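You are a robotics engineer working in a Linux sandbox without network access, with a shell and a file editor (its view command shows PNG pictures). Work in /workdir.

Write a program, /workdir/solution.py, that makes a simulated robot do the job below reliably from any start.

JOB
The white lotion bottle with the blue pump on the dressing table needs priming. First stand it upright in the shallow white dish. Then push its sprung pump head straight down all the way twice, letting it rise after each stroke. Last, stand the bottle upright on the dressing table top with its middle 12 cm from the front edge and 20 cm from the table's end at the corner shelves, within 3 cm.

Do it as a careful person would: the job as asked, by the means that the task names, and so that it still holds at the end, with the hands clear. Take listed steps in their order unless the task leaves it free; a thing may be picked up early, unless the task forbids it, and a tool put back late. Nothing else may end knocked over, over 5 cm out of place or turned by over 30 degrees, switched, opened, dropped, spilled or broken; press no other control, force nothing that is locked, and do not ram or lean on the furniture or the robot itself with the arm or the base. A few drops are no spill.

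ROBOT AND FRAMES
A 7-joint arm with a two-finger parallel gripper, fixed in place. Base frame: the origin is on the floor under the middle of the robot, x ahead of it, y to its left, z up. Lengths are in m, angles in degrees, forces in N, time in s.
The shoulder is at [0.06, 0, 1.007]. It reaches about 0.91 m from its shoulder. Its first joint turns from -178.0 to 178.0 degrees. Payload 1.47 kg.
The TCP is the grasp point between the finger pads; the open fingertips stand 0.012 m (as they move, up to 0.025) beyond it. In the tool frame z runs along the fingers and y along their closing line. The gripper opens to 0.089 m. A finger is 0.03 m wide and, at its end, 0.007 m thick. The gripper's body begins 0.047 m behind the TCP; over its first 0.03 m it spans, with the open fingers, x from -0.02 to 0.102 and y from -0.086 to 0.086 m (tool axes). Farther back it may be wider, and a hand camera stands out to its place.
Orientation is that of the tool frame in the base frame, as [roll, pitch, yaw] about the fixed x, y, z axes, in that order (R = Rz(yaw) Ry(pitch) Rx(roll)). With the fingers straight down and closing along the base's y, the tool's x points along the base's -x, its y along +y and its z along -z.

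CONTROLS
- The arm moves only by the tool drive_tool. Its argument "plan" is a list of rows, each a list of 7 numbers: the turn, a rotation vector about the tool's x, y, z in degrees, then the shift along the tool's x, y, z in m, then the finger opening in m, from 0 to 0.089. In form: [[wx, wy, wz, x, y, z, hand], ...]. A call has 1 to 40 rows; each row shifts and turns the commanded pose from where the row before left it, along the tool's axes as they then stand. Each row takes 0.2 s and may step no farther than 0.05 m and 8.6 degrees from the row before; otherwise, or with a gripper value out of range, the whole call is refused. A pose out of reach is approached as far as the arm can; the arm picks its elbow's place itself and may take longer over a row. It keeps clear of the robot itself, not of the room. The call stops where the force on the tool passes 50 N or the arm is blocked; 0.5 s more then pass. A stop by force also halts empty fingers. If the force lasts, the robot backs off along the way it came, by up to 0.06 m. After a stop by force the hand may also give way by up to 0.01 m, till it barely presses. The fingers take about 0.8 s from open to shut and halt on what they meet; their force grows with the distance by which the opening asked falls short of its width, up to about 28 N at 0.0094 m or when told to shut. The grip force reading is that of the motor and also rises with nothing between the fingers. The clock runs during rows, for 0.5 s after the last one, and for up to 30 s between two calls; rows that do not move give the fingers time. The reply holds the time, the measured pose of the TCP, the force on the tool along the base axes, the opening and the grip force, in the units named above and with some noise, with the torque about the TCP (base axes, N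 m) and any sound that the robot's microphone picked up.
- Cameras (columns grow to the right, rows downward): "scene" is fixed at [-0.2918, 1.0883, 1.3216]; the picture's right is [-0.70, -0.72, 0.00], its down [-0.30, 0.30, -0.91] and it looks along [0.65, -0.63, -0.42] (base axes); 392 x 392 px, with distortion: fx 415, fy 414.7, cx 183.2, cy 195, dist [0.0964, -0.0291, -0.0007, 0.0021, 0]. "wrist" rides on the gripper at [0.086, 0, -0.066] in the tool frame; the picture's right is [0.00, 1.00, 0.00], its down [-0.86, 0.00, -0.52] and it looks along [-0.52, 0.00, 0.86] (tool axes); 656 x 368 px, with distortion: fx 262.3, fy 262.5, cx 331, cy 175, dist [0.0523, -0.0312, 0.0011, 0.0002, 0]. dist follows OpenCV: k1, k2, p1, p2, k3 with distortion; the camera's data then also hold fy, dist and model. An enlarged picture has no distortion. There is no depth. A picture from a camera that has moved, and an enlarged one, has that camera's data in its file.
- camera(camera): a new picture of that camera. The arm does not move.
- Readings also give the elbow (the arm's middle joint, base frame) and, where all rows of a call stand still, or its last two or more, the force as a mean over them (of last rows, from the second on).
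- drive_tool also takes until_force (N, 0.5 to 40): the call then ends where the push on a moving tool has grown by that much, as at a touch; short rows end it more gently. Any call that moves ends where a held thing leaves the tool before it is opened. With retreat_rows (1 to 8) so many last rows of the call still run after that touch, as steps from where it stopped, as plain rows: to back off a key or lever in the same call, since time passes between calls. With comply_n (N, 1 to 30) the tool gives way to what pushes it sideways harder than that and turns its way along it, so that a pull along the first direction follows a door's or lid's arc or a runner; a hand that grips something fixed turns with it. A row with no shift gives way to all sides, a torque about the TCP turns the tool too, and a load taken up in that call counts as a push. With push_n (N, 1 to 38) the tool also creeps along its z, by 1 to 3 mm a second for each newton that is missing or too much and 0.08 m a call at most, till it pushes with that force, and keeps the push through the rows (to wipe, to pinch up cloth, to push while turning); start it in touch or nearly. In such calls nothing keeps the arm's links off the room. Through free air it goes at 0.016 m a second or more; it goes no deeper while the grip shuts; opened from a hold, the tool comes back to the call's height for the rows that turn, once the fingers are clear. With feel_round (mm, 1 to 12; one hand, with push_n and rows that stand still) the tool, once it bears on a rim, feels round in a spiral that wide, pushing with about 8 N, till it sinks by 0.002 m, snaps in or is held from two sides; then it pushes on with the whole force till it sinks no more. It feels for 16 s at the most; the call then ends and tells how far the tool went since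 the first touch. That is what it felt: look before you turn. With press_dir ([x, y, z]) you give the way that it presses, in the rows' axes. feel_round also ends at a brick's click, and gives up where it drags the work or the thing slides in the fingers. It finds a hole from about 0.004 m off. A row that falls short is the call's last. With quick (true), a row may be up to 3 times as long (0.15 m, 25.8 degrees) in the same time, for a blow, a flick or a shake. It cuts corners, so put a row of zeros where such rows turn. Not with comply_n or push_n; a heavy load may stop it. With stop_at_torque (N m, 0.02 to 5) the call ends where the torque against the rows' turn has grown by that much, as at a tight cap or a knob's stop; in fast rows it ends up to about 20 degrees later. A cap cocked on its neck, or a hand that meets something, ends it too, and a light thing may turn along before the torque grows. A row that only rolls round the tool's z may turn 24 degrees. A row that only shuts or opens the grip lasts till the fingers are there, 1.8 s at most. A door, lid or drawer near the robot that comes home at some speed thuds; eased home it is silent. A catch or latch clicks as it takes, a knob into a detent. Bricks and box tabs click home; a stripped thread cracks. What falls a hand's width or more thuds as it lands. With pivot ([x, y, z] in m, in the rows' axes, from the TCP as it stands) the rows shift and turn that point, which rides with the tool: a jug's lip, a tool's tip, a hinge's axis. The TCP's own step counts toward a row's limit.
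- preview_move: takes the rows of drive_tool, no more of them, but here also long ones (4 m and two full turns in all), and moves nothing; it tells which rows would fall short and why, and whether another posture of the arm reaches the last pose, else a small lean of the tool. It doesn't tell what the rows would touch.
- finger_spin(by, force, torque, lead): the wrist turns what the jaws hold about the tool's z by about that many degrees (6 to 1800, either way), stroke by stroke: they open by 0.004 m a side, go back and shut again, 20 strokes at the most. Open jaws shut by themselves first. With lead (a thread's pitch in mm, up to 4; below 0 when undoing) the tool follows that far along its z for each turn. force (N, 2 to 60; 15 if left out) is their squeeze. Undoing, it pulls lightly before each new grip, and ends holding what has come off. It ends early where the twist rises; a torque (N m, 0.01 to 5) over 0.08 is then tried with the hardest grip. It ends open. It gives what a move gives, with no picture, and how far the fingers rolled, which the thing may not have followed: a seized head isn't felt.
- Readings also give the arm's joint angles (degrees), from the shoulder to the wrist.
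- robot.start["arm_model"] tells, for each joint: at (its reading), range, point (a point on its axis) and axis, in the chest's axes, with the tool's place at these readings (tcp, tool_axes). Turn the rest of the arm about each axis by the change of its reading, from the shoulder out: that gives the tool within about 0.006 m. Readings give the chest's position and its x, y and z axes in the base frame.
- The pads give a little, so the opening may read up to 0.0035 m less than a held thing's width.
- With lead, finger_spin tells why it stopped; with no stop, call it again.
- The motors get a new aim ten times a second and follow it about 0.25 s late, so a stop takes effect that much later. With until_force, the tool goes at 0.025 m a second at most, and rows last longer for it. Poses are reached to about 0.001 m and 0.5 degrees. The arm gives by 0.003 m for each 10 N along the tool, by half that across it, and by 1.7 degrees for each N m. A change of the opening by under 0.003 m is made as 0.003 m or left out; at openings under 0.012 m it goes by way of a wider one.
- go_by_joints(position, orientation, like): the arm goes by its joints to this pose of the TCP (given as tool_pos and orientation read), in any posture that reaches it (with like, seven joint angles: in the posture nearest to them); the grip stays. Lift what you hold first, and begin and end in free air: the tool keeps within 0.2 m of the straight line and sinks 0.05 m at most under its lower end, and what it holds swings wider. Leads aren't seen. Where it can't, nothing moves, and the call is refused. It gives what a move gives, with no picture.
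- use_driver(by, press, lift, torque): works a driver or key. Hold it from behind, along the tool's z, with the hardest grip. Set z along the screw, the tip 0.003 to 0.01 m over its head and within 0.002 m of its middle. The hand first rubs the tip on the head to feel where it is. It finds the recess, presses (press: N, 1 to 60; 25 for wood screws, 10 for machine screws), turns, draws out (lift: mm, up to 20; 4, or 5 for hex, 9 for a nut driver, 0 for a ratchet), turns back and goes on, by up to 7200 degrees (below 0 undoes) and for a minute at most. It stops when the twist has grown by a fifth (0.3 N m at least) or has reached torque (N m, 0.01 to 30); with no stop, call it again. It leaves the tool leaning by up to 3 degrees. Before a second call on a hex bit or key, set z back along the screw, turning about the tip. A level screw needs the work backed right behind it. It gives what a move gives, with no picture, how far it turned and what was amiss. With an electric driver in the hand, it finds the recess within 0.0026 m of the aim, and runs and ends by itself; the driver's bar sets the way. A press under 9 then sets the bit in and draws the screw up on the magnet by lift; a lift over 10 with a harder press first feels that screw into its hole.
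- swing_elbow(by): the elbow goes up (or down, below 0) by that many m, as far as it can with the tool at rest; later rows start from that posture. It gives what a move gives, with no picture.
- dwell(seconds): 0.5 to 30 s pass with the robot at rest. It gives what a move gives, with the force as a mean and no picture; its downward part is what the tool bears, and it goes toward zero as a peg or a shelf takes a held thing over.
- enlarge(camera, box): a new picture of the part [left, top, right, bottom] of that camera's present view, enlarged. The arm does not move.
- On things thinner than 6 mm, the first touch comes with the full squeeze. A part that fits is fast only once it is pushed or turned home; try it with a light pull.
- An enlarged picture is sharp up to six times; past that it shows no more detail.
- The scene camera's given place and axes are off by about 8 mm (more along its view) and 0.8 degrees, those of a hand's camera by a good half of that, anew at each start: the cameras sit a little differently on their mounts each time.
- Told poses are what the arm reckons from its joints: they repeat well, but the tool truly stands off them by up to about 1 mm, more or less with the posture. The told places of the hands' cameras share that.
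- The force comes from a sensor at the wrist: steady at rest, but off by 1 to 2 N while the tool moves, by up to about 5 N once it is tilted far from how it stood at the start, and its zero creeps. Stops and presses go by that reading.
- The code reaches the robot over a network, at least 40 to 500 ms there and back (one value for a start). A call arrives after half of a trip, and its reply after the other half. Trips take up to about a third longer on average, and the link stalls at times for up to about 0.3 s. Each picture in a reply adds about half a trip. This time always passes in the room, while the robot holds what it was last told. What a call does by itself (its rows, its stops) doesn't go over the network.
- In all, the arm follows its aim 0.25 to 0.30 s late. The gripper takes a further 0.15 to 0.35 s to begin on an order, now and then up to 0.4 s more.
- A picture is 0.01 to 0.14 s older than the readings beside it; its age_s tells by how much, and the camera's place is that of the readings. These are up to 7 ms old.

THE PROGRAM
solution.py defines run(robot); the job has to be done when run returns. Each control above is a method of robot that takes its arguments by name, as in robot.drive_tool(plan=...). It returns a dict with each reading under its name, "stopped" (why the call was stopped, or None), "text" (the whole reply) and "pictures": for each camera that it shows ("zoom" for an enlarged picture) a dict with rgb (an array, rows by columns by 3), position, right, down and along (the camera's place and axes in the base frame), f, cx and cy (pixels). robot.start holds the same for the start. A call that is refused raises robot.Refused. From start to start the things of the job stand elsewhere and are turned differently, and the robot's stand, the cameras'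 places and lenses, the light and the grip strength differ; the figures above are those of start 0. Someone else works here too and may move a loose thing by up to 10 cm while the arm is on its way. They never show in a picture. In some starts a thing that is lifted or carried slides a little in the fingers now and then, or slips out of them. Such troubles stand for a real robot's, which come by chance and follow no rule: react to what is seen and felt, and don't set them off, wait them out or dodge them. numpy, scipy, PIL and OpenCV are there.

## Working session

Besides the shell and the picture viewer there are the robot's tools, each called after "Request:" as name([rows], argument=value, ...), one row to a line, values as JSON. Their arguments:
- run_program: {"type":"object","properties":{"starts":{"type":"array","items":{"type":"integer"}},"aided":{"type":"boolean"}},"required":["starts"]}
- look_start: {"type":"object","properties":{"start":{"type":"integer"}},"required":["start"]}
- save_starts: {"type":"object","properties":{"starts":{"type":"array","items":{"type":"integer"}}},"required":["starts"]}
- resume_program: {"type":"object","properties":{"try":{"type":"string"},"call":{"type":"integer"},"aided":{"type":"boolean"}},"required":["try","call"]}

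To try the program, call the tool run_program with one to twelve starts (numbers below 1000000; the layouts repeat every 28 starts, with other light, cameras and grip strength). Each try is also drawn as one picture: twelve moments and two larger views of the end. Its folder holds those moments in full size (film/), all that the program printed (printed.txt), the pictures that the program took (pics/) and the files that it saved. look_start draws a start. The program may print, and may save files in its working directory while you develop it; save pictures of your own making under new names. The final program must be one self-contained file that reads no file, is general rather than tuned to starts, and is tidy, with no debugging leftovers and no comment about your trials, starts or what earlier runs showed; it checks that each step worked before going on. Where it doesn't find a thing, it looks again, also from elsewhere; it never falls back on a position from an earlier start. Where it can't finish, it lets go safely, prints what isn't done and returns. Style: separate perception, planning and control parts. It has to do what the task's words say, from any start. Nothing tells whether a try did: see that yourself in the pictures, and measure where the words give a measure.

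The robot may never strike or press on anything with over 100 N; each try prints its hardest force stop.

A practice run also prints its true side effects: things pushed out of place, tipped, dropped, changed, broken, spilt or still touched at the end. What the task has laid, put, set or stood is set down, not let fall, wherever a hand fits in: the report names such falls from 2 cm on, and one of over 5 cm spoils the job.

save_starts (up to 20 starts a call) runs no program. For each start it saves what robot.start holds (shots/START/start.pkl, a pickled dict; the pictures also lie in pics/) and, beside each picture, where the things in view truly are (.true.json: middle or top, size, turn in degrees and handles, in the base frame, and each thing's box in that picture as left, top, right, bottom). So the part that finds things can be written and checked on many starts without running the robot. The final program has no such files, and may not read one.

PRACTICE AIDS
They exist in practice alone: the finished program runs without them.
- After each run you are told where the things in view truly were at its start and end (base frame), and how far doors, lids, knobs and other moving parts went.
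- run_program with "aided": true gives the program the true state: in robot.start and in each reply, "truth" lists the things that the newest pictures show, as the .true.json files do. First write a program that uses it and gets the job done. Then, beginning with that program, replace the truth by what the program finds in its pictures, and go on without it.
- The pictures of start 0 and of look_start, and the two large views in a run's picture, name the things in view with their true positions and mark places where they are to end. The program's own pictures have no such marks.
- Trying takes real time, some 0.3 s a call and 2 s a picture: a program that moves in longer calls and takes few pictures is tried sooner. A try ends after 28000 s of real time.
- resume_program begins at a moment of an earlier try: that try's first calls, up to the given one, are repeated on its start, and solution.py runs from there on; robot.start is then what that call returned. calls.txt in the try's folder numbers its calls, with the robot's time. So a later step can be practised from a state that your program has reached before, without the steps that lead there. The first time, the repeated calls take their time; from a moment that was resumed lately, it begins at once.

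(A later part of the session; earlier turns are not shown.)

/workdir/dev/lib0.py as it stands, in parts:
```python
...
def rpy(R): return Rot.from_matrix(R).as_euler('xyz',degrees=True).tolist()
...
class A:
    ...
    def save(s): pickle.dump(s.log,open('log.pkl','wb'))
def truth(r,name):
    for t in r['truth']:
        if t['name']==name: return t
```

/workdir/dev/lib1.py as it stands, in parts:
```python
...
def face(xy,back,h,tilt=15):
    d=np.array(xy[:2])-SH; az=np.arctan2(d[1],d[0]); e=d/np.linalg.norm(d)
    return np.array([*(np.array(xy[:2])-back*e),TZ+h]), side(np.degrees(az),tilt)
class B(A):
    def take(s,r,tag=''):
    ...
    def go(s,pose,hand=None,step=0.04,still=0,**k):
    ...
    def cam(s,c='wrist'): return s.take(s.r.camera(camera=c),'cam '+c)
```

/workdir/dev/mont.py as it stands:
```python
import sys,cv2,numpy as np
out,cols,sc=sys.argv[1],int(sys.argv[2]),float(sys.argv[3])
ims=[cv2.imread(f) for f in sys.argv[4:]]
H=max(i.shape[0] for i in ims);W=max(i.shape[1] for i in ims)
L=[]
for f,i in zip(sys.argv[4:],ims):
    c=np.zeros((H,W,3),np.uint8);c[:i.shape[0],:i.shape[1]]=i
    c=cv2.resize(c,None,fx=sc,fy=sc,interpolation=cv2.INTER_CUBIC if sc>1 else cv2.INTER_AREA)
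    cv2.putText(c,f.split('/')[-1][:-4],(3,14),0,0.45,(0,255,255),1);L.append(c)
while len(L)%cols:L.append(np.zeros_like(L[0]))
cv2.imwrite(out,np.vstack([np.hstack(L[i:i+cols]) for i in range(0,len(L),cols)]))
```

View /workdir/runs/005_start12/film.png

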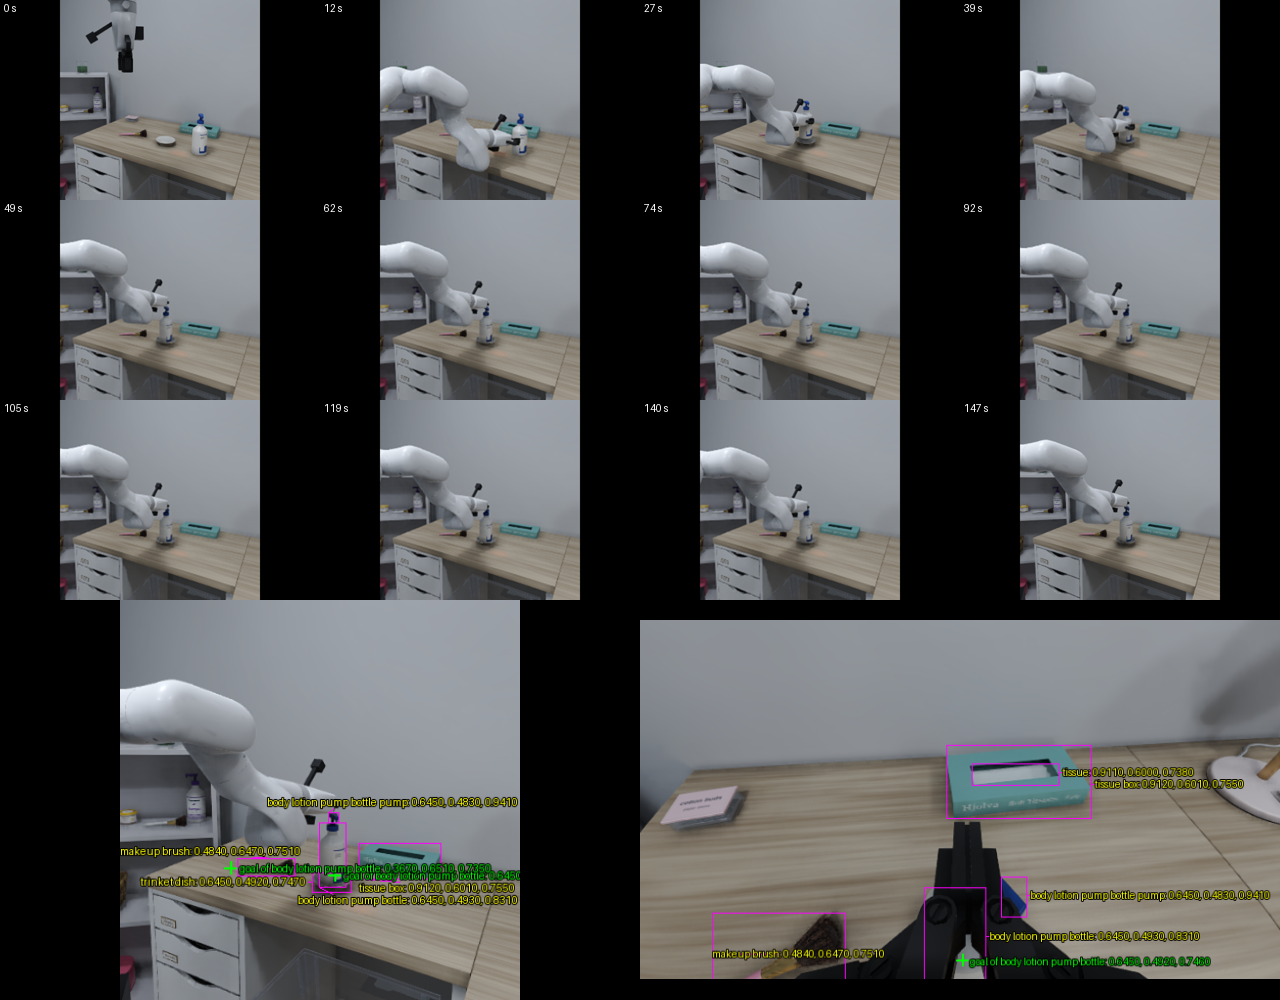

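```bash
cd /workdir; P=runs/005_start12/pics; ls $P | grep png | head -24 | tr '\n' ' '; F=$(ls $P/*.png | sed -n '3,14p'); python3 dev/mont.py dev/m.png 3 1 $F; python3 dev/mont.py dev/m2.png 2 2 $P/*zoom.png; grep -h "stopped in row" runs/005_start12/printed.txt | cut -c200-; python3 - <<'E'
import pickle
L=pickle.load(open('runs/005_start12/log.pkl','rb'))
for i in range(36,116,2):
    r=L[i];t={x['name']:x for x in L[i+1]['truth']}
    print(i,r['tool_pos'][2],r['contact_force'][2],t['body lotion pump bottle pump']['now'],t['body lotion pump bottle']['centre'],t['body lotion pump bottle']['tilt'],t['trinket dish']['centre'],t['trinket dish']['tilt'])
print(L[21]['truth'])
E
```

```text
000_scene.png 000_wrist.png 002_wrist.png 005_wrist.png 007_wrist.png 010_wrist.png 012_wrist.png 015_wrist.png 018_wrist.png 021_wrist.png 022_scene.png 026_wrist.png 031_wrist.png 033_wrist.png 036_wrist.png 038_wrist.png 041_wrist.png 042_scene.png 043_zoom.png 045_wrist.png 047_wrist.png 050_wrist.png 052_wrist.png 055_wrist.png  the force on the tool changed by as much as was asked; the commanded pose now lies on the row's line, as far along as the tool got ["stopped in row 19: the force on the tool changed by as much as was asked; the commanded pose now lies on the row's line, as far along as the tool got"]
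36 0.971 0.1 -0.0 [0.643, 0.491, 0.831] 0 [0.643, 0.49, 0.747] 0
38 0.9701 -0.2 -0.0 [0.643, 0.491, 0.831] 0 [0.643, 0.49, 0.747] 0
40 0.9692 0.5 -0.0 [0.643, 0.491, 0.831] 0 [0.643, 0.49, 0.747] 0
42 0.9687 1.4 0.0005 [0.643, 0.491, 0.831] 0 [0.643, 0.49, 0.747] 0
44 0.968 2.6 0.0011 [0.643, 0.491, 0.832] 0 [0.643, 0.49, 0.747] 0
46 0.9675 3.3 0.0015 [0.643, 0.491, 0.831] 0 [0.643, 0.49, 0.747] 0
48 0.9671 4.3 0.0019 [0.643, 0.491, 0.831] 0 [0.643, 0.49, 0.747] 0
50 0.9668 4.6 0.0022 [0.643, 0.491, 0.832] 0 [0.643, 0.49, 0.747] 0
52 0.9663 5.3 0.0025 [0.643, 0.491, 0.832] 0 [0.643, 0.49, 0.747] 0
54 0.9658 6.1 0.003 [0.643, 0.491, 0.832] 0 [0.643, 0.49, 0.747] 0
56 0.9656 6.5 0.0034 [0.643, 0.491, 0.832] 0 [0.643, 0.49, 0.747] 0
58 0.9651 7.7 0.0038 [0.643, 0.491, 0.832] 0 [0.643, 0.49, 0.747] 0
60 0.9648 8.0 0.004 [0.643, 0.491, 0.832] 0 [0.643, 0.49, 0.747] 0
62 0.9643 8.7 0.0044 [0.643, 0.491, 0.832] 0 [0.643, 0.49, 0.747] 0
64 0.9636 9.4 0.0049 [0.643, 0.491, 0.832] 0 [0.643, 0.49, 0.747] 0
66 0.9634 9.7 0.005 [0.644, 0.491, 0.832] 0 [0.643, 0.49, 0.747] 0
68 0.9631 10.2 0.0054 [0.644, 0.491, 0.832] 0 [0.643, 0.49, 0.747] 0
70 0.9629 10.8 0.0058 [0.644, 0.491, 0.832] 0 [0.643, 0.49, 0.747] 0
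72 0.9625 11.4 0.0062 [0.644, 0.492, 0.832] 0 [0.643, 0.49, 0.747] 0
74 0.9621 12.1 0.0064 [0.644, 0.491, 0.832] 0 [0.643, 0.49, 0.747] 0
76 0.9618 12.5 0.0067 [0.644, 0.492, 0.832] 0 [0.643, 0.49, 0.747] 0
78 0.9613 13.3 0.0071 [0.644, 0.491, 0.832] 0 [0.643, 0.49, 0.747] 0
80 0.9612 13.3 0.0073 [0.644, 0.492, 0.832] 0 [0.643, 0.49, 0.747] 0
82 0.9606 14.8 0.0078 [0.644, 0.492, 0.832] 0 [0.643, 0.49, 0.747] 0
84 0.9601 15.4 0.0082 [0.644, 0.492, 0.832] 0 [0.644, 0.49, 0.747] 0
86 0.9597 15.7 0.0084 [0.644, 0.492, 0.832] 0 [0.644, 0.49, 0.747] 0
88 0.9592 16.7 0.0089 [0.645, 0.492, 0.832] 0 [0.644, 0.491, 0.747] 0
90 0.9588 17.6 0.0093 [0.644, 0.492, 0.832] 0 [0.644, 0.491, 0.747] 0
92 0.9586 17.7 0.0095 [0.645, 0.492, 0.832] 0 [0.644, 0.491, 0.747] 0
94 0.9582 18.1 0.0098 [0.644, 0.492, 0.832] 0 [0.644, 0.491, 0.747] 0
96 0.9579 19.2 0.0103 [0.645, 0.492, 0.832] 0 [0.644, 0.491, 0.747] 0
98 0.9578 19.2 0.0103 [0.645, 0.492, 0.832] 0 [0.644, 0.491, 0.747] 0
100 0.9574 19.7 0.0107 [0.645, 0.492, 0.832] 0 [0.644, 0.491, 0.747] 0
102 0.9569 20.3 0.0111 [0.645, 0.493, 0.832] 0 [0.644, 0.491, 0.747] 0
104 0.9565 21.0 0.0115 [0.645, 0.493, 0.832] 0 [0.644, 0.491, 0.747] 0
106 0.9564 21.4 0.0117 [0.645, 0.493, 0.832] 0 [0.644, 0.491, 0.747] 0
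108 0.9559 22.0 0.0121 [0.645, 0.493, 0.832] 0 [0.644, 0.491, 0.747] 0
110 0.9552 23.0 0.0126 [0.645, 0.493, 0.832] 0 [0.645, 0.491, 0.747] 0
112 0.9549 23.6 0.0129 [0.645, 0.493, 0.832] 0 [0.645, 0.492, 0.747] 0
114 0.9547 24.6 0.013 [0.646, 0.493, 0.832] 0 [0.645, 0.492, 0.747] 0
[{'name': 'body lotion pump bottle', 'centre': [0.643, 0.491, 0.832], 'size': [0.072, 0.072, 0.177], 'yaw': 88.0, 'tilt': 0, 'foot_top_z': [0.743, 0.92]}, {'name': 'trinket dish', 'centre': [0.643, 0.49, 0.747], 'size': [0.11, 0.11, 0.024], 'yaw': -20.0, 'tilt': 0, 'foot_top_z': [0.735, 0.759]}, {'name': 'body lotion pump bottle pump', 'centre': [0.642, 0.481, 0.941], 'handles': [[0.643, 0.491, 0.948]], 'moves': 'slides', 'axis': [0.0, 0.0, -1.0], 'now': -0.0, 'shut_open': [0.0, 0.013]}, {'name': 'makeup brush', 'centre': [0.484, 0.647, 0.751], 'size': [0.173, 0.031, 0.031], 'yaw': -20.0, 'tilt': 0, 'foot_top_z': [0.735, 0.766]}, {'name': 'tissue box', 'centre': [0.912, 0.601, 0.755], 'size': [0.23, 0.12, 0.04], 'yaw': -42.0, 'tilt': 0, 'foot_top_z': [0.735, 0.775]}, {'name': 'tissue', 'centre': [0.911, 0.6, 0.738], 'corners': [[1.02, 0.572, 0.738], [0.871, 0.705, 0.738], [0.804, 0.631, 0.738], [0.953, 0.497, 0.738]], 'top_z': 0.739, 'own_corners': [[0.804, 0.631, 0.738], [0.953, 0.497, 0.738], [0.953, 0.497, 0.739], [0.804, 0.631, 0.739]], 'lies_open': 0.52}, {'name': 'top drawer', 'centre': [0.456, 0.765, 0.612], 'handles': [[0.274, 0.586, 0.646]], 'moves': 'slides', 'axis': [-0.71, -0.71, 0.0], 'now': 0.0, 'shut_open': [0.0, 0.41]}]
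```

View /workdir/dev/m.png

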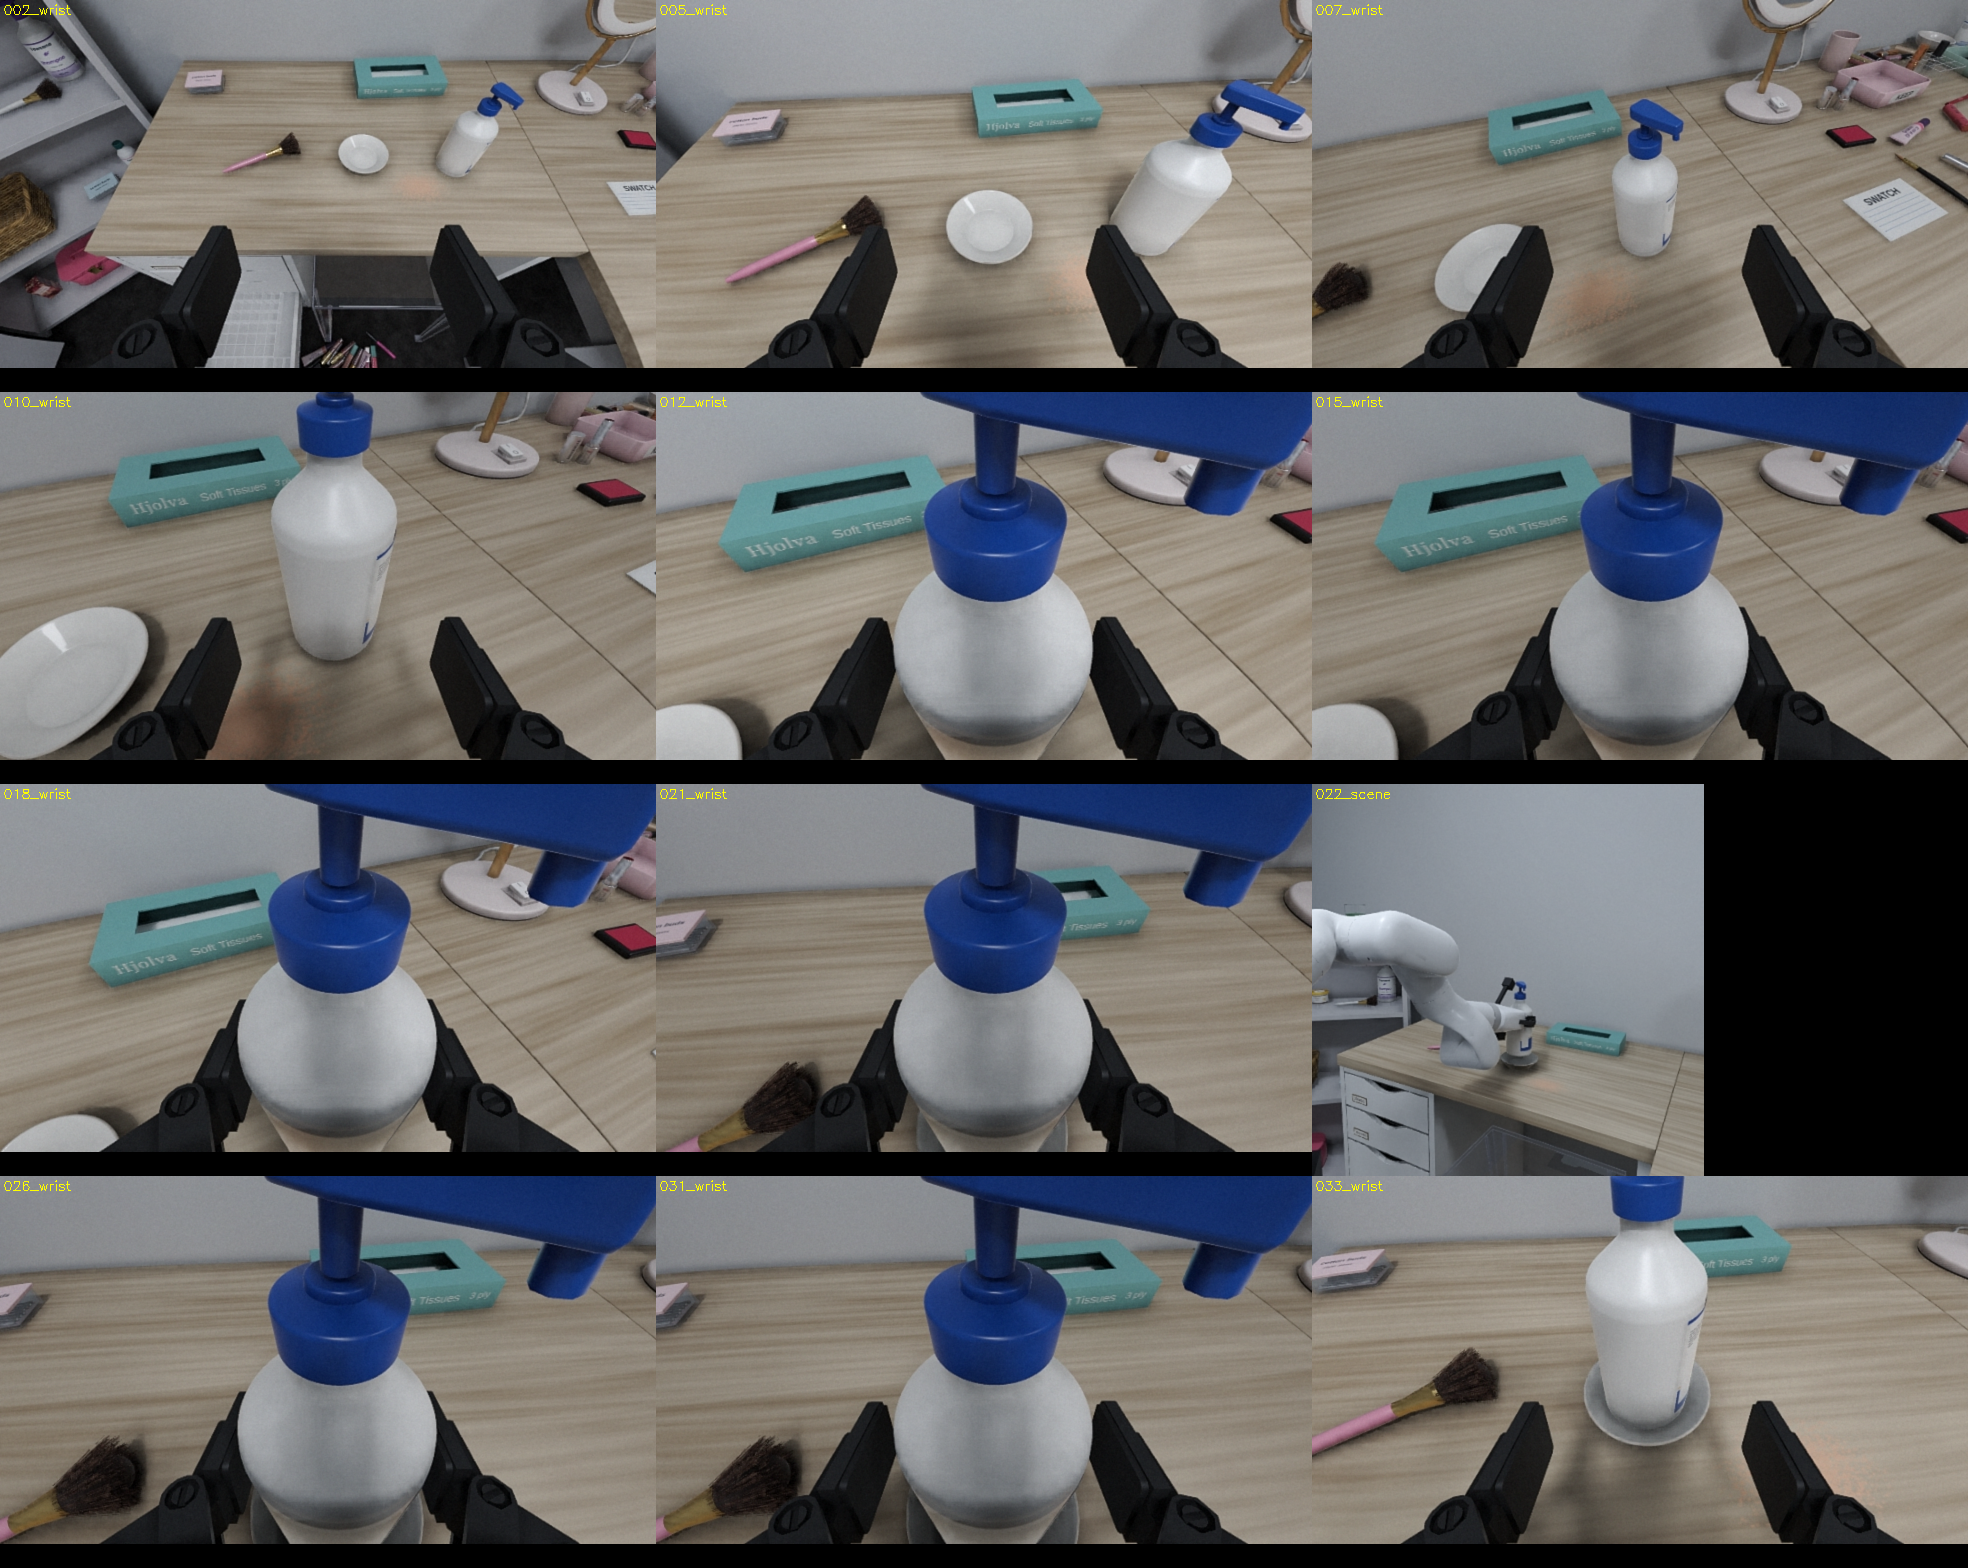

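View /workdir/dev/m2.png

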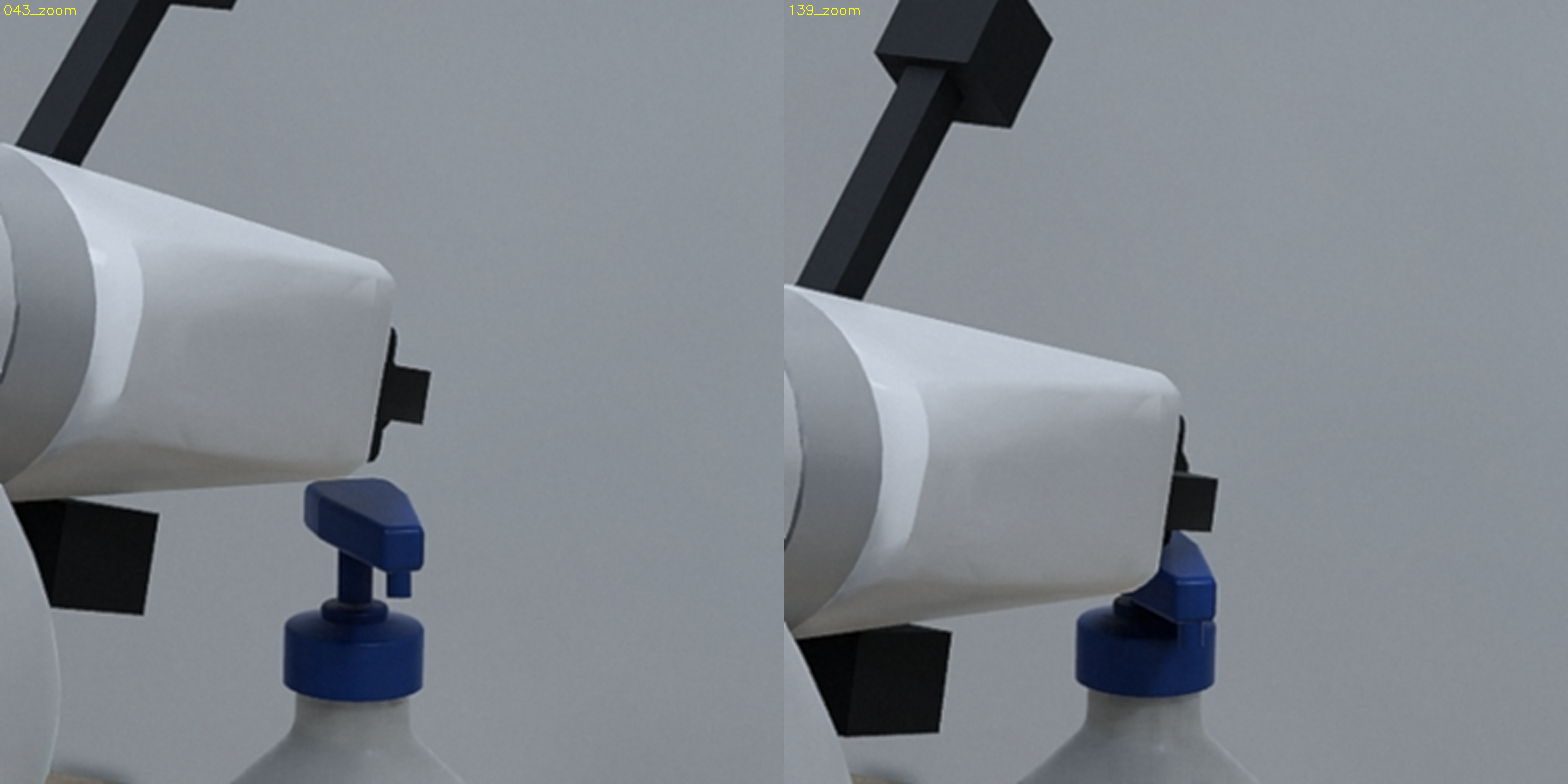

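```bash
cd /workdir; cat dev/lib0.py dev/lib1.py - > solution.py <<'E'
BN='body lotion pump bottle'
def run(robot):
    a=B(robot)
    def tr(name,cam='wrist'):
        r=a.cam(cam); t=truth(r,name) or truth(a.cam('scene'),name); return np.array(t['centre'])
    Bp=np.array(truth(robot.start,BN)['centre'])
    T=truth(robot.start,'dressing table top'); y=np.radians(T['yaw']); u=np.array([np.cos(y),np.sin(y)]); v=np.array([-u[1],u[0]])
    G=np.array(T['top'][:2])-0.24*u-0.08*v
    p,R=face(np.array(T['top'][:2])-0.05*u,0.36,0.38,20)
    az=np.degrees(np.arctan2(p[1],p[0]-0.06))
    a.take(robot.go_by_joints(position=p.tolist(),orientation=rpy(R),like=[az,-40,0,160,0,0,0]),'gbj'); a.cp,a.cR=p,R
    D=tr('trinket dish')
    a.go(face(G,0.24,0.30)); a.cam()
    a.go(face(D,0.17,0.25)); D=tr('trinket dish')
    def grasp(Bp,dz):
        a.go(face(Bp,0.15,0.25),hand=0.089); Bp=tr(BN)
        for back in (0.09,0.09,0.09):
            a.go(face(Bp,back,0.10+dz)); B2=tr(BN)
            if np.linalg.norm(B2-Bp)<0.002: break
            Bp=B2
        a.go(face(Bp,0.004,0.10+dz),step=0.015); a.cam()
        a.go(face(Bp,0.004,0.10+dz),hand=0.0); a.cam()
        a.go(face(Bp,0.004,0.138),step=0.01,still=3); a.cam()
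        return Bp
    def put(P,dz):
        a.go(face(P,0.004,0.138),step=0.02,still=3); a.cam()
        a.go(face(P,0.004,0.093+dz),step=0.003,until_force=4); a.cam()
        a.go((a.cp,a.cR),hand=0.089); a.cam()
        a.go(face(P,0.09,0.10+dz),step=0.02); a.cam()
        a.go(face(P,0.15,0.25))
    Bp=grasp(Bp,0)
    a.go(face((Bp+D)/2,0.004,0.138),step=0.02,still=3)
    D=tr('trinket dish')
    put(D,0.008)
    Bp=tr(BN)
    a.go(face(Bp,0.15,0.25),hand=0.0)
    a.go(face(Bp,0.0203,0.244),still=3); f0=a.last['contact_force'][2]
    for s in range(2):
        for k in range(1,8):
            f=a.last['contact_force'][2]-f0; z=a.p[2]
            r=a.go(face(Bp,0.0203+0.00014*(f+5),0.234-0.008*k),step=0.004,still=2)
            if (k>1 and z-a.p[2]<0.0015) or r['stopped'] or r['contact_force'][2]>38: break
        a.cam()
        a.go(face(Bp,0.0203,0.244),step=0.008,still=3); a.cam()
    a.go(face(Bp,0.15,0.25)); 
    Bp=grasp(Bp,0.008)
    put(G,0)
    a.cam()
    a.save()
E
```

```text
(no output)
```

Request:
run_program(starts=[12,0,1,16], aided=true)

```text
start 12: the program ran to its end; ended at 116 s after 69 calls; force stops 0; side effects: none; picture: runs/006_start12/film.png
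truly, at the start (base frame, m): body lotion pump bottle middle [0.771, 0.341, 0.823], turned 73.0 degrees; trinket dish middle [0.643, 0.49, 0.747], turned -20.0 degrees; body lotion pump bottle pump middle [0.768, 0.332, 0.933], slid to -0.0 (shut 0.0, open 0.013); dressing table top top [0.594, 0.538, 0.735], turned -45.0 degrees
truly, at the end (base frame, m): body lotion pump bottle middle [0.367, 0.651, 0.823], turned 112.0 degrees; trinket dish middle [0.643, 0.49, 0.747], turned -20.0 degrees; body lotion pump bottle pump middle [0.371, 0.642, 0.933], slid to -0.0 (shut 0.0, open 0.013); dressing table top top [0.594, 0.538, 0.735], turned -45.0 degrees; makeup brush middle [0.484, 0.647, 0.751], turned -20.0 degrees; lipstick carton middle [0.296, 0.721, 0.612], turned -47.0 degrees
truly, parts that move: body lotion pump bottle pump slides from 0 (shut) to 13 (open) mm: -0 at the start, -0 to 13 on the way, -0 at the end; mirror light switch turns from -10 (shut) to 10 (open) degrees: -10 at the start, -10 to -10 on the way, -10 at the end; top drawer slides from 0 (shut) to 410 (open) mm: 0 at the start, 0 to 0 on the way, 0 at the end; brush drawer slides from 0 (shut) to 410 (open) mm: 0 at the start, 0 to 0 on the way, 0 at the end
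e force on the tool changed by as much as was asked; the commanded pose now lies on the row's line, as far along as the tool got ["stopped in row 16: the force on the tool changed by as much as was asked; the commanded pose now lies on the row's line, as far along as the tool got"]
63 cam wrist [('bottle', [0.367, 0.651, 0.824], 0, None), ('t dish', [0.643, 0.49, 0.747], 0, None), ('e pump', [0.37, 0.642, 0.934], None, -0.0), (' brush', [0.484, 0.647, 0.751], 0, None), ('carton', [0.296, 0.721, 0.612], 90, None), ('drawer', [0.456, 0.765, 0.612], None, 0.0), (' brush', [0.325, 0.651, 0.507], 0, None), ('ox lid', [0.53, 0.955, 0.762], 0, None), ('ud box', [0.53, 0.955, 0.747], 0, None), ('drawer', [0.455, 0.765, 0.503], None, 0.0)]
64 go[0.3649 0.6462 0.8353] t 109.5 [0.3649, 0.6463, 0.8355] [179.6, -75.0, 65.3] F [-0.4, -2.4, 0.4] M [0.04, 0.02, 0.09] w 0.0887 0.0 q [66.4, 56.4, -2.4, 104.9, -0.5, -56.2, 2.1] None ['mean force: [-0.3, -2.35, -0.71]']
65 cam wrist [('bottle', [0.367, 0.651, 0.823], 0, None), ('t dish', [0.643, 0.49, 0.747], 0, None), ('e pump', [0.371, 0.642, 0.933], None, -0.0), (' brush', [0.484, 0.647, 0.751], 0, None), ('carton', [0.296, 0.721, 0.612], 90, None), ('drawer', [0.456, 0.765, 0.612], None, 0.0), (' brush', [0.325, 0.651, 0.507], 0, None), ('ox lid', [0.53, 0.955, 0.762], 0, None), ('ud box', [0.53, 0.955, 0.747], 0, None), ('drawer', [0.455, 0.765, 0.503], None, 0.0)]
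66 go[0.3293 0.5698 0.835 ] t 112.1 [0.3292, 0.5696, 0.8357] [179.6, -75.0, 65.3] F [-0.2, -2.5, 0.2] M [0.08, 0.01, 0.12] w 0.0887 0.1 q [66.2, 49.4, -1.9, 124.2, -0.4, -68.5, 1.5] None []
67 cam wrist [('bottle', [0.367, 0.651, 0.823], 0, None), ('t dish', [0.643, 0.49, 0.747], 0, None), ('e pump', [0.371, 0.642, 0.933], None, -0.0), (' brush', [0.484, 0.647, 0.751], 0, None), ('carton', [0.296, 0.721, 0.612], 90, None), ('drawer', [0.456, 0.765, 0.612], None, 0.0), (' brush', [0.325, 0.651, 0.507], 0, None), ('drawer', [0.455, 0.765, 0.503], None, 0.0), ('ox lid', [0.53, 0.955, 0.762], 0, None), ('ud box', [0.53, 0.955, 0.747], 0, None)]
68 go[0.3036 0.5155 0.985 ] t 114.7 [0.3033, 0.5141, 0.9854] [179.6, -74.9, 65.3] F [-0.3, -2.2, 0.4] M [0.04, 0.02, 0.09] w 0.0887 0.0 q [65.4, 15.3, -1.1, 146.1, -0.8, -56.2, 0.5] None []
69 cam wrist [('bottle', [0.367, 0.651, 0.823], 0, None), ('t dish', [0.643, 0.49, 0.747], 0, None), ('e pump', [0.371, 0.642, 0.933], None, -0.0), (' brush', [0.484, 0.647, 0.751], 0, None), ('carton', [0.296, 0.721, 0.612], 90, None)]

start 0: the program ran to its end; ended at 87 s after 67 calls; force stops 0; side effects: none; picture: runs/006_start0/film.png
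truly, at the start (base frame, m): body lotion pump bottle middle [0.639, 0.428, 0.823], turned 110.0 degrees; trinket dish middle [0.397, 0.561, 0.747], turned -101.0 degrees; body lotion pump bottle pump middle [0.642, 0.419, 0.933], slid to -0.0 (shut 0.0, open 0.013); dressing table top top [0.559, 0.573, 0.735], turned -45.0 degrees
truly, at the end (base frame, m): body lotion pump bottle middle [0.334, 0.687, 0.823], turned 142.0 degrees; trinket dish middle [0.397, 0.561, 0.747], turned -100.0 degrees; body lotion pump bottle pump middle [0.342, 0.681, 0.933], slid to -0.0 (shut 0.0, open 0.013); dressing table top top [0.559, 0.573, 0.735], turned -45.0 degrees; makeup brush middle [0.36, 0.771, 0.751], turned -20.0 degrees
truly, parts that move: body lotion pump bottle pump slides from 0 (shut) to 13 (open) mm: -0 at the start, -0 to 13 on the way, -0 at the end; top drawer slides from 0 (shut) to 410 (open) mm: 0 at the start, 0 to 0 on the way, 0 at the end; brush drawer slides from 0 (shut) to 410 (open) mm: 0 at the start, 0 to 0 on the way, 0 at the end
7, 0.561, 0.747], 0, None), ('e pump', [0.341, 0.68, 0.971], None, -0.0), (' brush', [0.36, 0.771, 0.751], 0, None), ('drawer', [0.42, 0.801, 0.612], None, 0.0), ('drawer', [0.42, 0.801, 0.503], None, 0.0)]
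60 go[0.3312 0.6824 0.828 ] t 81.0 [0.3314, 0.6822, 0.8358] [179.6, -75.1, 68.7] F [0.1, -0.3, -1.8] M [-0.03, 0.07, 0.01] w 0.0716 27.8 q [67.9, 58.5, 0.6, 99.8, 0.2, -53.4, -0.7] stopped in row 16: the force on the tool changed by as much as was asked; the commanded pose now lies on the row's line, as far along as the tool got ["stopped in row 16: the force on the tool changed by as much as was asked; the commanded pose now lies on the row's line, as far along as the tool got"]
61 cam wrist [('bottle', [0.334, 0.687, 0.824], 0, None), ('t dish', [0.397, 0.561, 0.747], 0, None), ('e pump', [0.341, 0.681, 0.933], None, -0.0), (' brush', [0.36, 0.771, 0.751], 0, None), ('drawer', [0.42, 0.801, 0.612], None, 0.0), ('ox lid', [0.495, 0.99, 0.762], 0, None), ('drawer', [0.42, 0.801, 0.503], None, 0.0)]
62 go[0.3314 0.6822 0.8358] t 82.6 [0.3309, 0.6816, 0.8359] [179.4, -75.1, 68.8] F [0.2, -0.4, 0.1] M [-0.01, 0.0, 0.04] w 0.0887 0.2 q [68.0, 58.4, 0.6, 100.0, 0.2, -53.5, -0.8] None ['mean force: [0.22, -0.42, -0.49]']
63 cam wrist [('bottle', [0.334, 0.687, 0.823], 0, None), ('t dish', [0.397, 0.561, 0.747], 0, None), ('e pump', [0.342, 0.681, 0.933], None, -0.0), (' brush', [0.36, 0.771, 0.751], 0, None), ('drawer', [0.42, 0.801, 0.612], None, 0.0), ('ox lid', [0.495, 0.99, 0.762], 0, None), ('drawer', [0.42, 0.801, 0.503], None, 0.0)]
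64 go[0.2995 0.6025 0.835 ] t 84.6 [0.2992, 0.6017, 0.8353] [179.5, -75.1, 68.7] F [0.1, -0.3, 0.2] M [-0.01, 0.01, 0.03] w 0.0887 0.1 q [67.4, 50.8, 1.2, 120.4, 0.1, -66.3, -1.1] None []
65 cam wrist [('bottle', [0.334, 0.687, 0.823], 0, None), ('t dish', [0.397, 0.561, 0.747], 0, None), ('e pump', [0.342, 0.681, 0.933], None, -0.0), (' brush', [0.36, 0.771, 0.751], 0, None), ('drawer', [0.42, 0.801, 0.612], None, 0.0), ('drawer', [0.42, 0.801, 0.503], None, 0.0), ('ox lid', [0.495, 0.99, 0.762], 0, None), ('ud box', [0.495, 0.99, 0.747], 0, None)]
66 go[0.2773 0.5467 0.985 ] t 86.4 [0.2772, 0.5453, 0.9853] [-179.9, -74.9, 68.1] F [0.2, -0.2, 0.3] M [-0.01, 0.01, 0.02] w 0.0887 0.0 q [65.8, 17.4, 2.8, 142.4, 0.5, -54.6, -1.0] None []
67 cam wrist [('bottle', [0.334, 0.687, 0.823], 0, None), ('t dish', [0.397, 0.561, 0.747], 0, None), ('e pump', [0.342, 0.681, 0.933], None, -0.0), (' brush', [0.36, 0.771, 0.751], 0, None)]

start 1: the program ran to its end; ended at 83 s after 69 calls; force stops 0; side effects: none; picture: runs/006_start1/film.png
truly, at the start (base frame, m): body lotion pump bottle middle [0.737, 0.347, 0.823], turned 109.0 degrees; trinket dish middle [0.635, 0.629, 0.747], turned 125.0 degrees; body lotion pump bottle pump middle [0.741, 0.338, 0.933], slid to -0.0 (shut 0.0, open 0.013); dressing table top top [0.594, 0.538, 0.735], turned -45.0 degrees
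truly, at the end (base frame, m): body lotion pump bottle middle [0.366, 0.652, 0.823], turned 146.0 degrees; trinket dish middle [0.636, 0.629, 0.747], turned 125.0 degrees; body lotion pump bottle pump middle [0.374, 0.647, 0.933], slid to -0.0 (shut 0.0, open 0.013); dressing table top top [0.594, 0.538, 0.735], turned -45.0 degrees; makeup brush middle [0.418, 0.713, 0.751], turned -20.0 degrees
truly, parts that move: body lotion pump bottle pump slides from 0 (shut) to 13 (open) mm: -0 at the start, -0 to 11.5 on the way, -0 at the end; top drawer slides from 0 (shut) to 410 (open) mm: 0 at the start, 0 to 0 on the way, 0 at the end; brush drawer slides from 0 (shut) to 410 (open) mm: 0 at the start, 0 to 0 on the way, 0 at the end
drawer', [0.455, 0.765, 0.503], None, 0.0)]
62 go[0.366  0.6475 0.828 ] t 78.4 [0.364, 0.6454, 0.8261] [-178.7, -73.8, 63.3] F [-0.1, -1.0, -2.0] M [0.0, -0.03, 0.09] w 0.0708 28.6 q [64.9, 57.0, 0.0, 104.8, 0.4, -55.6, 0.3] stopped in row 16: the force on the tool changed by as much as was asked; the commanded pose now lies on the row's line, as far along as the tool got ['stops so far: 2', "stopped in row 16: the force on the tool changed by as much as was asked; the commanded pose now lies on the row's line, as far along as the tool got"]
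63 cam wrist [('bottle', [0.367, 0.652, 0.824], 0, None), ('t dish', [0.636, 0.629, 0.747], 0, None), ('e pump', [0.375, 0.646, 0.933], None, -0.0), (' brush', [0.418, 0.713, 0.751], 0, None), ('drawer', [0.456, 0.765, 0.612], None, 0.0), ('drawer', [0.455, 0.765, 0.503], None, 0.0), ('ox lid', [0.53, 0.955, 0.762], 0, None), ('ud box', [0.53, 0.955, 0.747], 0, None)]
64 go[0.364  0.6454 0.8261] t 79.7 [0.364, 0.6455, 0.8261] [-178.8, -73.8, 63.3] F [0.1, -1.0, 0.2] M [0.02, 0.0, 0.08] w 0.0884 0.0 q [64.9, 57.0, 0.0, 104.7, 0.4, -55.5, 0.2] None ['mean force: [0.0, -1.1, -0.39]', 'stops so far: 2']
65 cam wrist [('bottle', [0.366, 0.652, 0.823], 0, None), ('t dish', [0.636, 0.629, 0.747], 0, None), ('e pump', [0.374, 0.647, 0.933], None, -0.0), (' brush', [0.418, 0.713, 0.751], 0, None), ('drawer', [0.456, 0.765, 0.612], None, 0.0), ('ox lid', [0.53, 0.955, 0.762], 0, None), ('drawer', [0.455, 0.765, 0.503], None, 0.0), ('ud box', [0.53, 0.955, 0.747], 0, None)]
66 go[0.3293 0.5698 0.835 ] t 81.4 [0.33, 0.5693, 0.8354] [-179.4, -75.3, 64.3] F [0.0, -0.9, 0.1] M [0.02, 0.0, 0.06] w 0.0884 0.0 q [64.1, 49.7, 0.3, 124.0, -0.7, -68.9, 0.0] None ['stops so far: 2']
67 cam wrist [('bottle', [0.366, 0.652, 0.823], 0, None), ('t dish', [0.636, 0.629, 0.747], 0, None), ('e pump', [0.374, 0.647, 0.933], None, -0.0), (' brush', [0.418, 0.713, 0.751], 0, None), ('drawer', [0.456, 0.765, 0.612], None, 0.0), ('drawer', [0.455, 0.765, 0.503], None, 0.0), ('ox lid', [0.53, 0.955, 0.762], 0, None), ('ud box', [0.53, 0.955, 0.747], 0, None)]
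68 go[0.3036 0.5155 0.985 ] t 83.1 [0.3033, 0.5139, 0.9847] [-179.8, -75.0, 64.7] F [-0.2, -1.3, 0.7] M [-0.01, 0.01, 0.06] w 0.0884 0.0 q [62.9, 15.5, 1.6, 146.1, -0.3, -56.5, -0.3] None ['stops so far: 2']
69 cam wrist [('bottle', [0.366, 0.652, 0.823], 0, None), ('t dish', [0.636, 0.629, 0.747], 0, None), ('e pump', [0.374, 0.647, 0.933], None, -0.0), (' brush', [0.418, 0.713, 0.751], 0, None)]

start 16: the program ran to its end; ended at 103 s after 69 calls; force stops 0; side effects: none; picture: runs/006_start16/film.png
truly, at the start (base frame, m): body lotion pump bottle middle [0.821, -0.193, 0.823], turned -74.0 degrees; trinket dish middle [0.726, -0.018, 0.747], turned -91.0 degrees; body lotion pump bottle pump middle [0.818, -0.184, 0.933], slid to -0.0 (shut 0.0, open 0.013); dressing table top top [0.85, -0.09, 0.735], turned -90.0 degrees
truly, at the end (base frame, m): body lotion pump bottle middle [0.77, 0.15, 0.823], turned -49.0 degrees; trinket dish middle [0.726, -0.018, 0.747], turned -91.0 degrees; body lotion pump bottle pump middle [0.763, 0.158, 0.933], slid to -0.0 (shut 0.0, open 0.013); dressing table top top [0.85, -0.09, 0.735], turned -90.0 degrees; makeup brush middle [0.85, 0.198, 0.751], turned -65.0 degrees
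truly, parts that move: body lotion pump bottle pump slides from 0 (shut) to 13 (open) mm: -0 at the start, -0 to 13 on the way, -0 at the end; top drawer slides from 0 (shut) to 410 (open) mm: 0 at the start, 0 to 0 on the way, 0 at the end; brush drawer slides from 0 (shut) to 410 (open) mm: 0 at the start, 0 to 0 on the way, 0 at the end
']
61 cam wrist [('bottle', [0.77, 0.15, 0.862], 0, None), ('t dish', [0.726, -0.018, 0.747], 0, None), ('e pump', [0.763, 0.157, 0.972], None, -0.0), (' brush', [0.85, 0.198, 0.751], 0, None), ('ox lid', [1.1, 0.25, 0.762], 0, None), ('ud box', [1.1, 0.25, 0.747], 0, None)]
62 go[0.7661 0.1492 0.828 ] t 95.4 [0.7655, 0.1498, 0.8363] [-179.3, -75.1, 11.2] F [-0.1, 0.8, -2.0] M [-0.06, 0.04, 0.01] w 0.0712 27.3 q [9.5, 57.1, 3.5, 103.2, 0.3, -55.3, -3.0] stopped in row 16: the force on the tool changed by as much as was asked; the commanded pose now lies on the row's line, as far along as the tool got ["stopped in row 16: the force on the tool changed by as much as was asked; the commanded pose now lies on the row's line, as far along as the tool got"]
63 cam wrist [('bottle', [0.77, 0.15, 0.824], 0, None), ('t dish', [0.726, -0.018, 0.747], 0, None), ('e pump', [0.763, 0.158, 0.933], None, -0.0), (' brush', [0.85, 0.198, 0.751], 0, None), ('ox lid', [1.1, 0.25, 0.762], 0, None), ('ud box', [1.1, 0.25, 0.747], 0, None)]
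64 go[0.7655 0.1498 0.8363] t 97.3 [0.7654, 0.1496, 0.8366] [-179.3, -75.1, 11.2] F [0.1, 0.7, 0.5] M [-0.03, 0.07, 0.01] w 0.0887 0.0 q [9.4, 57.0, 3.6, 103.3, 0.3, -55.3, -3.0] None ['mean force: [0.03, 0.59, -0.6]']
65 cam wrist [('bottle', [0.77, 0.15, 0.823], 0, None), ('t dish', [0.726, -0.018, 0.747], 0, None), ('e pump', [0.763, 0.158, 0.933], None, -0.0), (' brush', [0.85, 0.198, 0.751], 0, None), ('on bud', [1.079, 0.249, 0.741], 0, None), ('ox lid', [1.1, 0.25, 0.762], 0, None), ('ud box', [1.1, 0.25, 0.747], 0, None)]
66 go[0.6819 0.1314 0.835 ] t 99.7 [0.6811, 0.1299, 0.835] [-179.3, -75.0, 11.1] F [-0.2, 0.7, 0.4] M [-0.03, 0.03, 0.0] w 0.0887 0.0 q [8.7, 49.9, 3.6, 123.2, -0.1, -68.0, -2.6] None []
67 cam wrist [('bottle', [0.77, 0.15, 0.823], 0, None), ('t dish', [0.726, -0.018, 0.747], 0, None), ('e pump', [0.763, 0.158, 0.933], None, -0.0), (' brush', [0.85, 0.198, 0.751], 0, None), ('drawer', [0.913, 0.169, 0.612], None, 0.0), ('drawer', [0.913, 0.169, 0.503], None, 0.0), ('ox lid', [1.1, 0.25, 0.762], 0, None), ('ud box', [1.1, 0.25, 0.747], 0, None)]
68 go[0.6232 0.119  0.985 ] t 102.0 [0.622, 0.1183, 0.9847] [178.9, -74.9, 12.9] F [0.3, 0.5, 0.5] M [-0.03, 0.08, 0.07] w 0.0887 0.1 q [8.0, 16.1, 4.4, 144.9, 0.9, -55.9, -1.9] None []
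69 cam wrist [('bottle', [0.77, 0.15, 0.823], 0, None), ('t dish', [0.726, -0.018, 0.747], 0, None), ('e pump', [0.763, 0.158, 0.933], None, -0.0), (' brush', [0.85, 0.198, 0.751], 0, None)]
```

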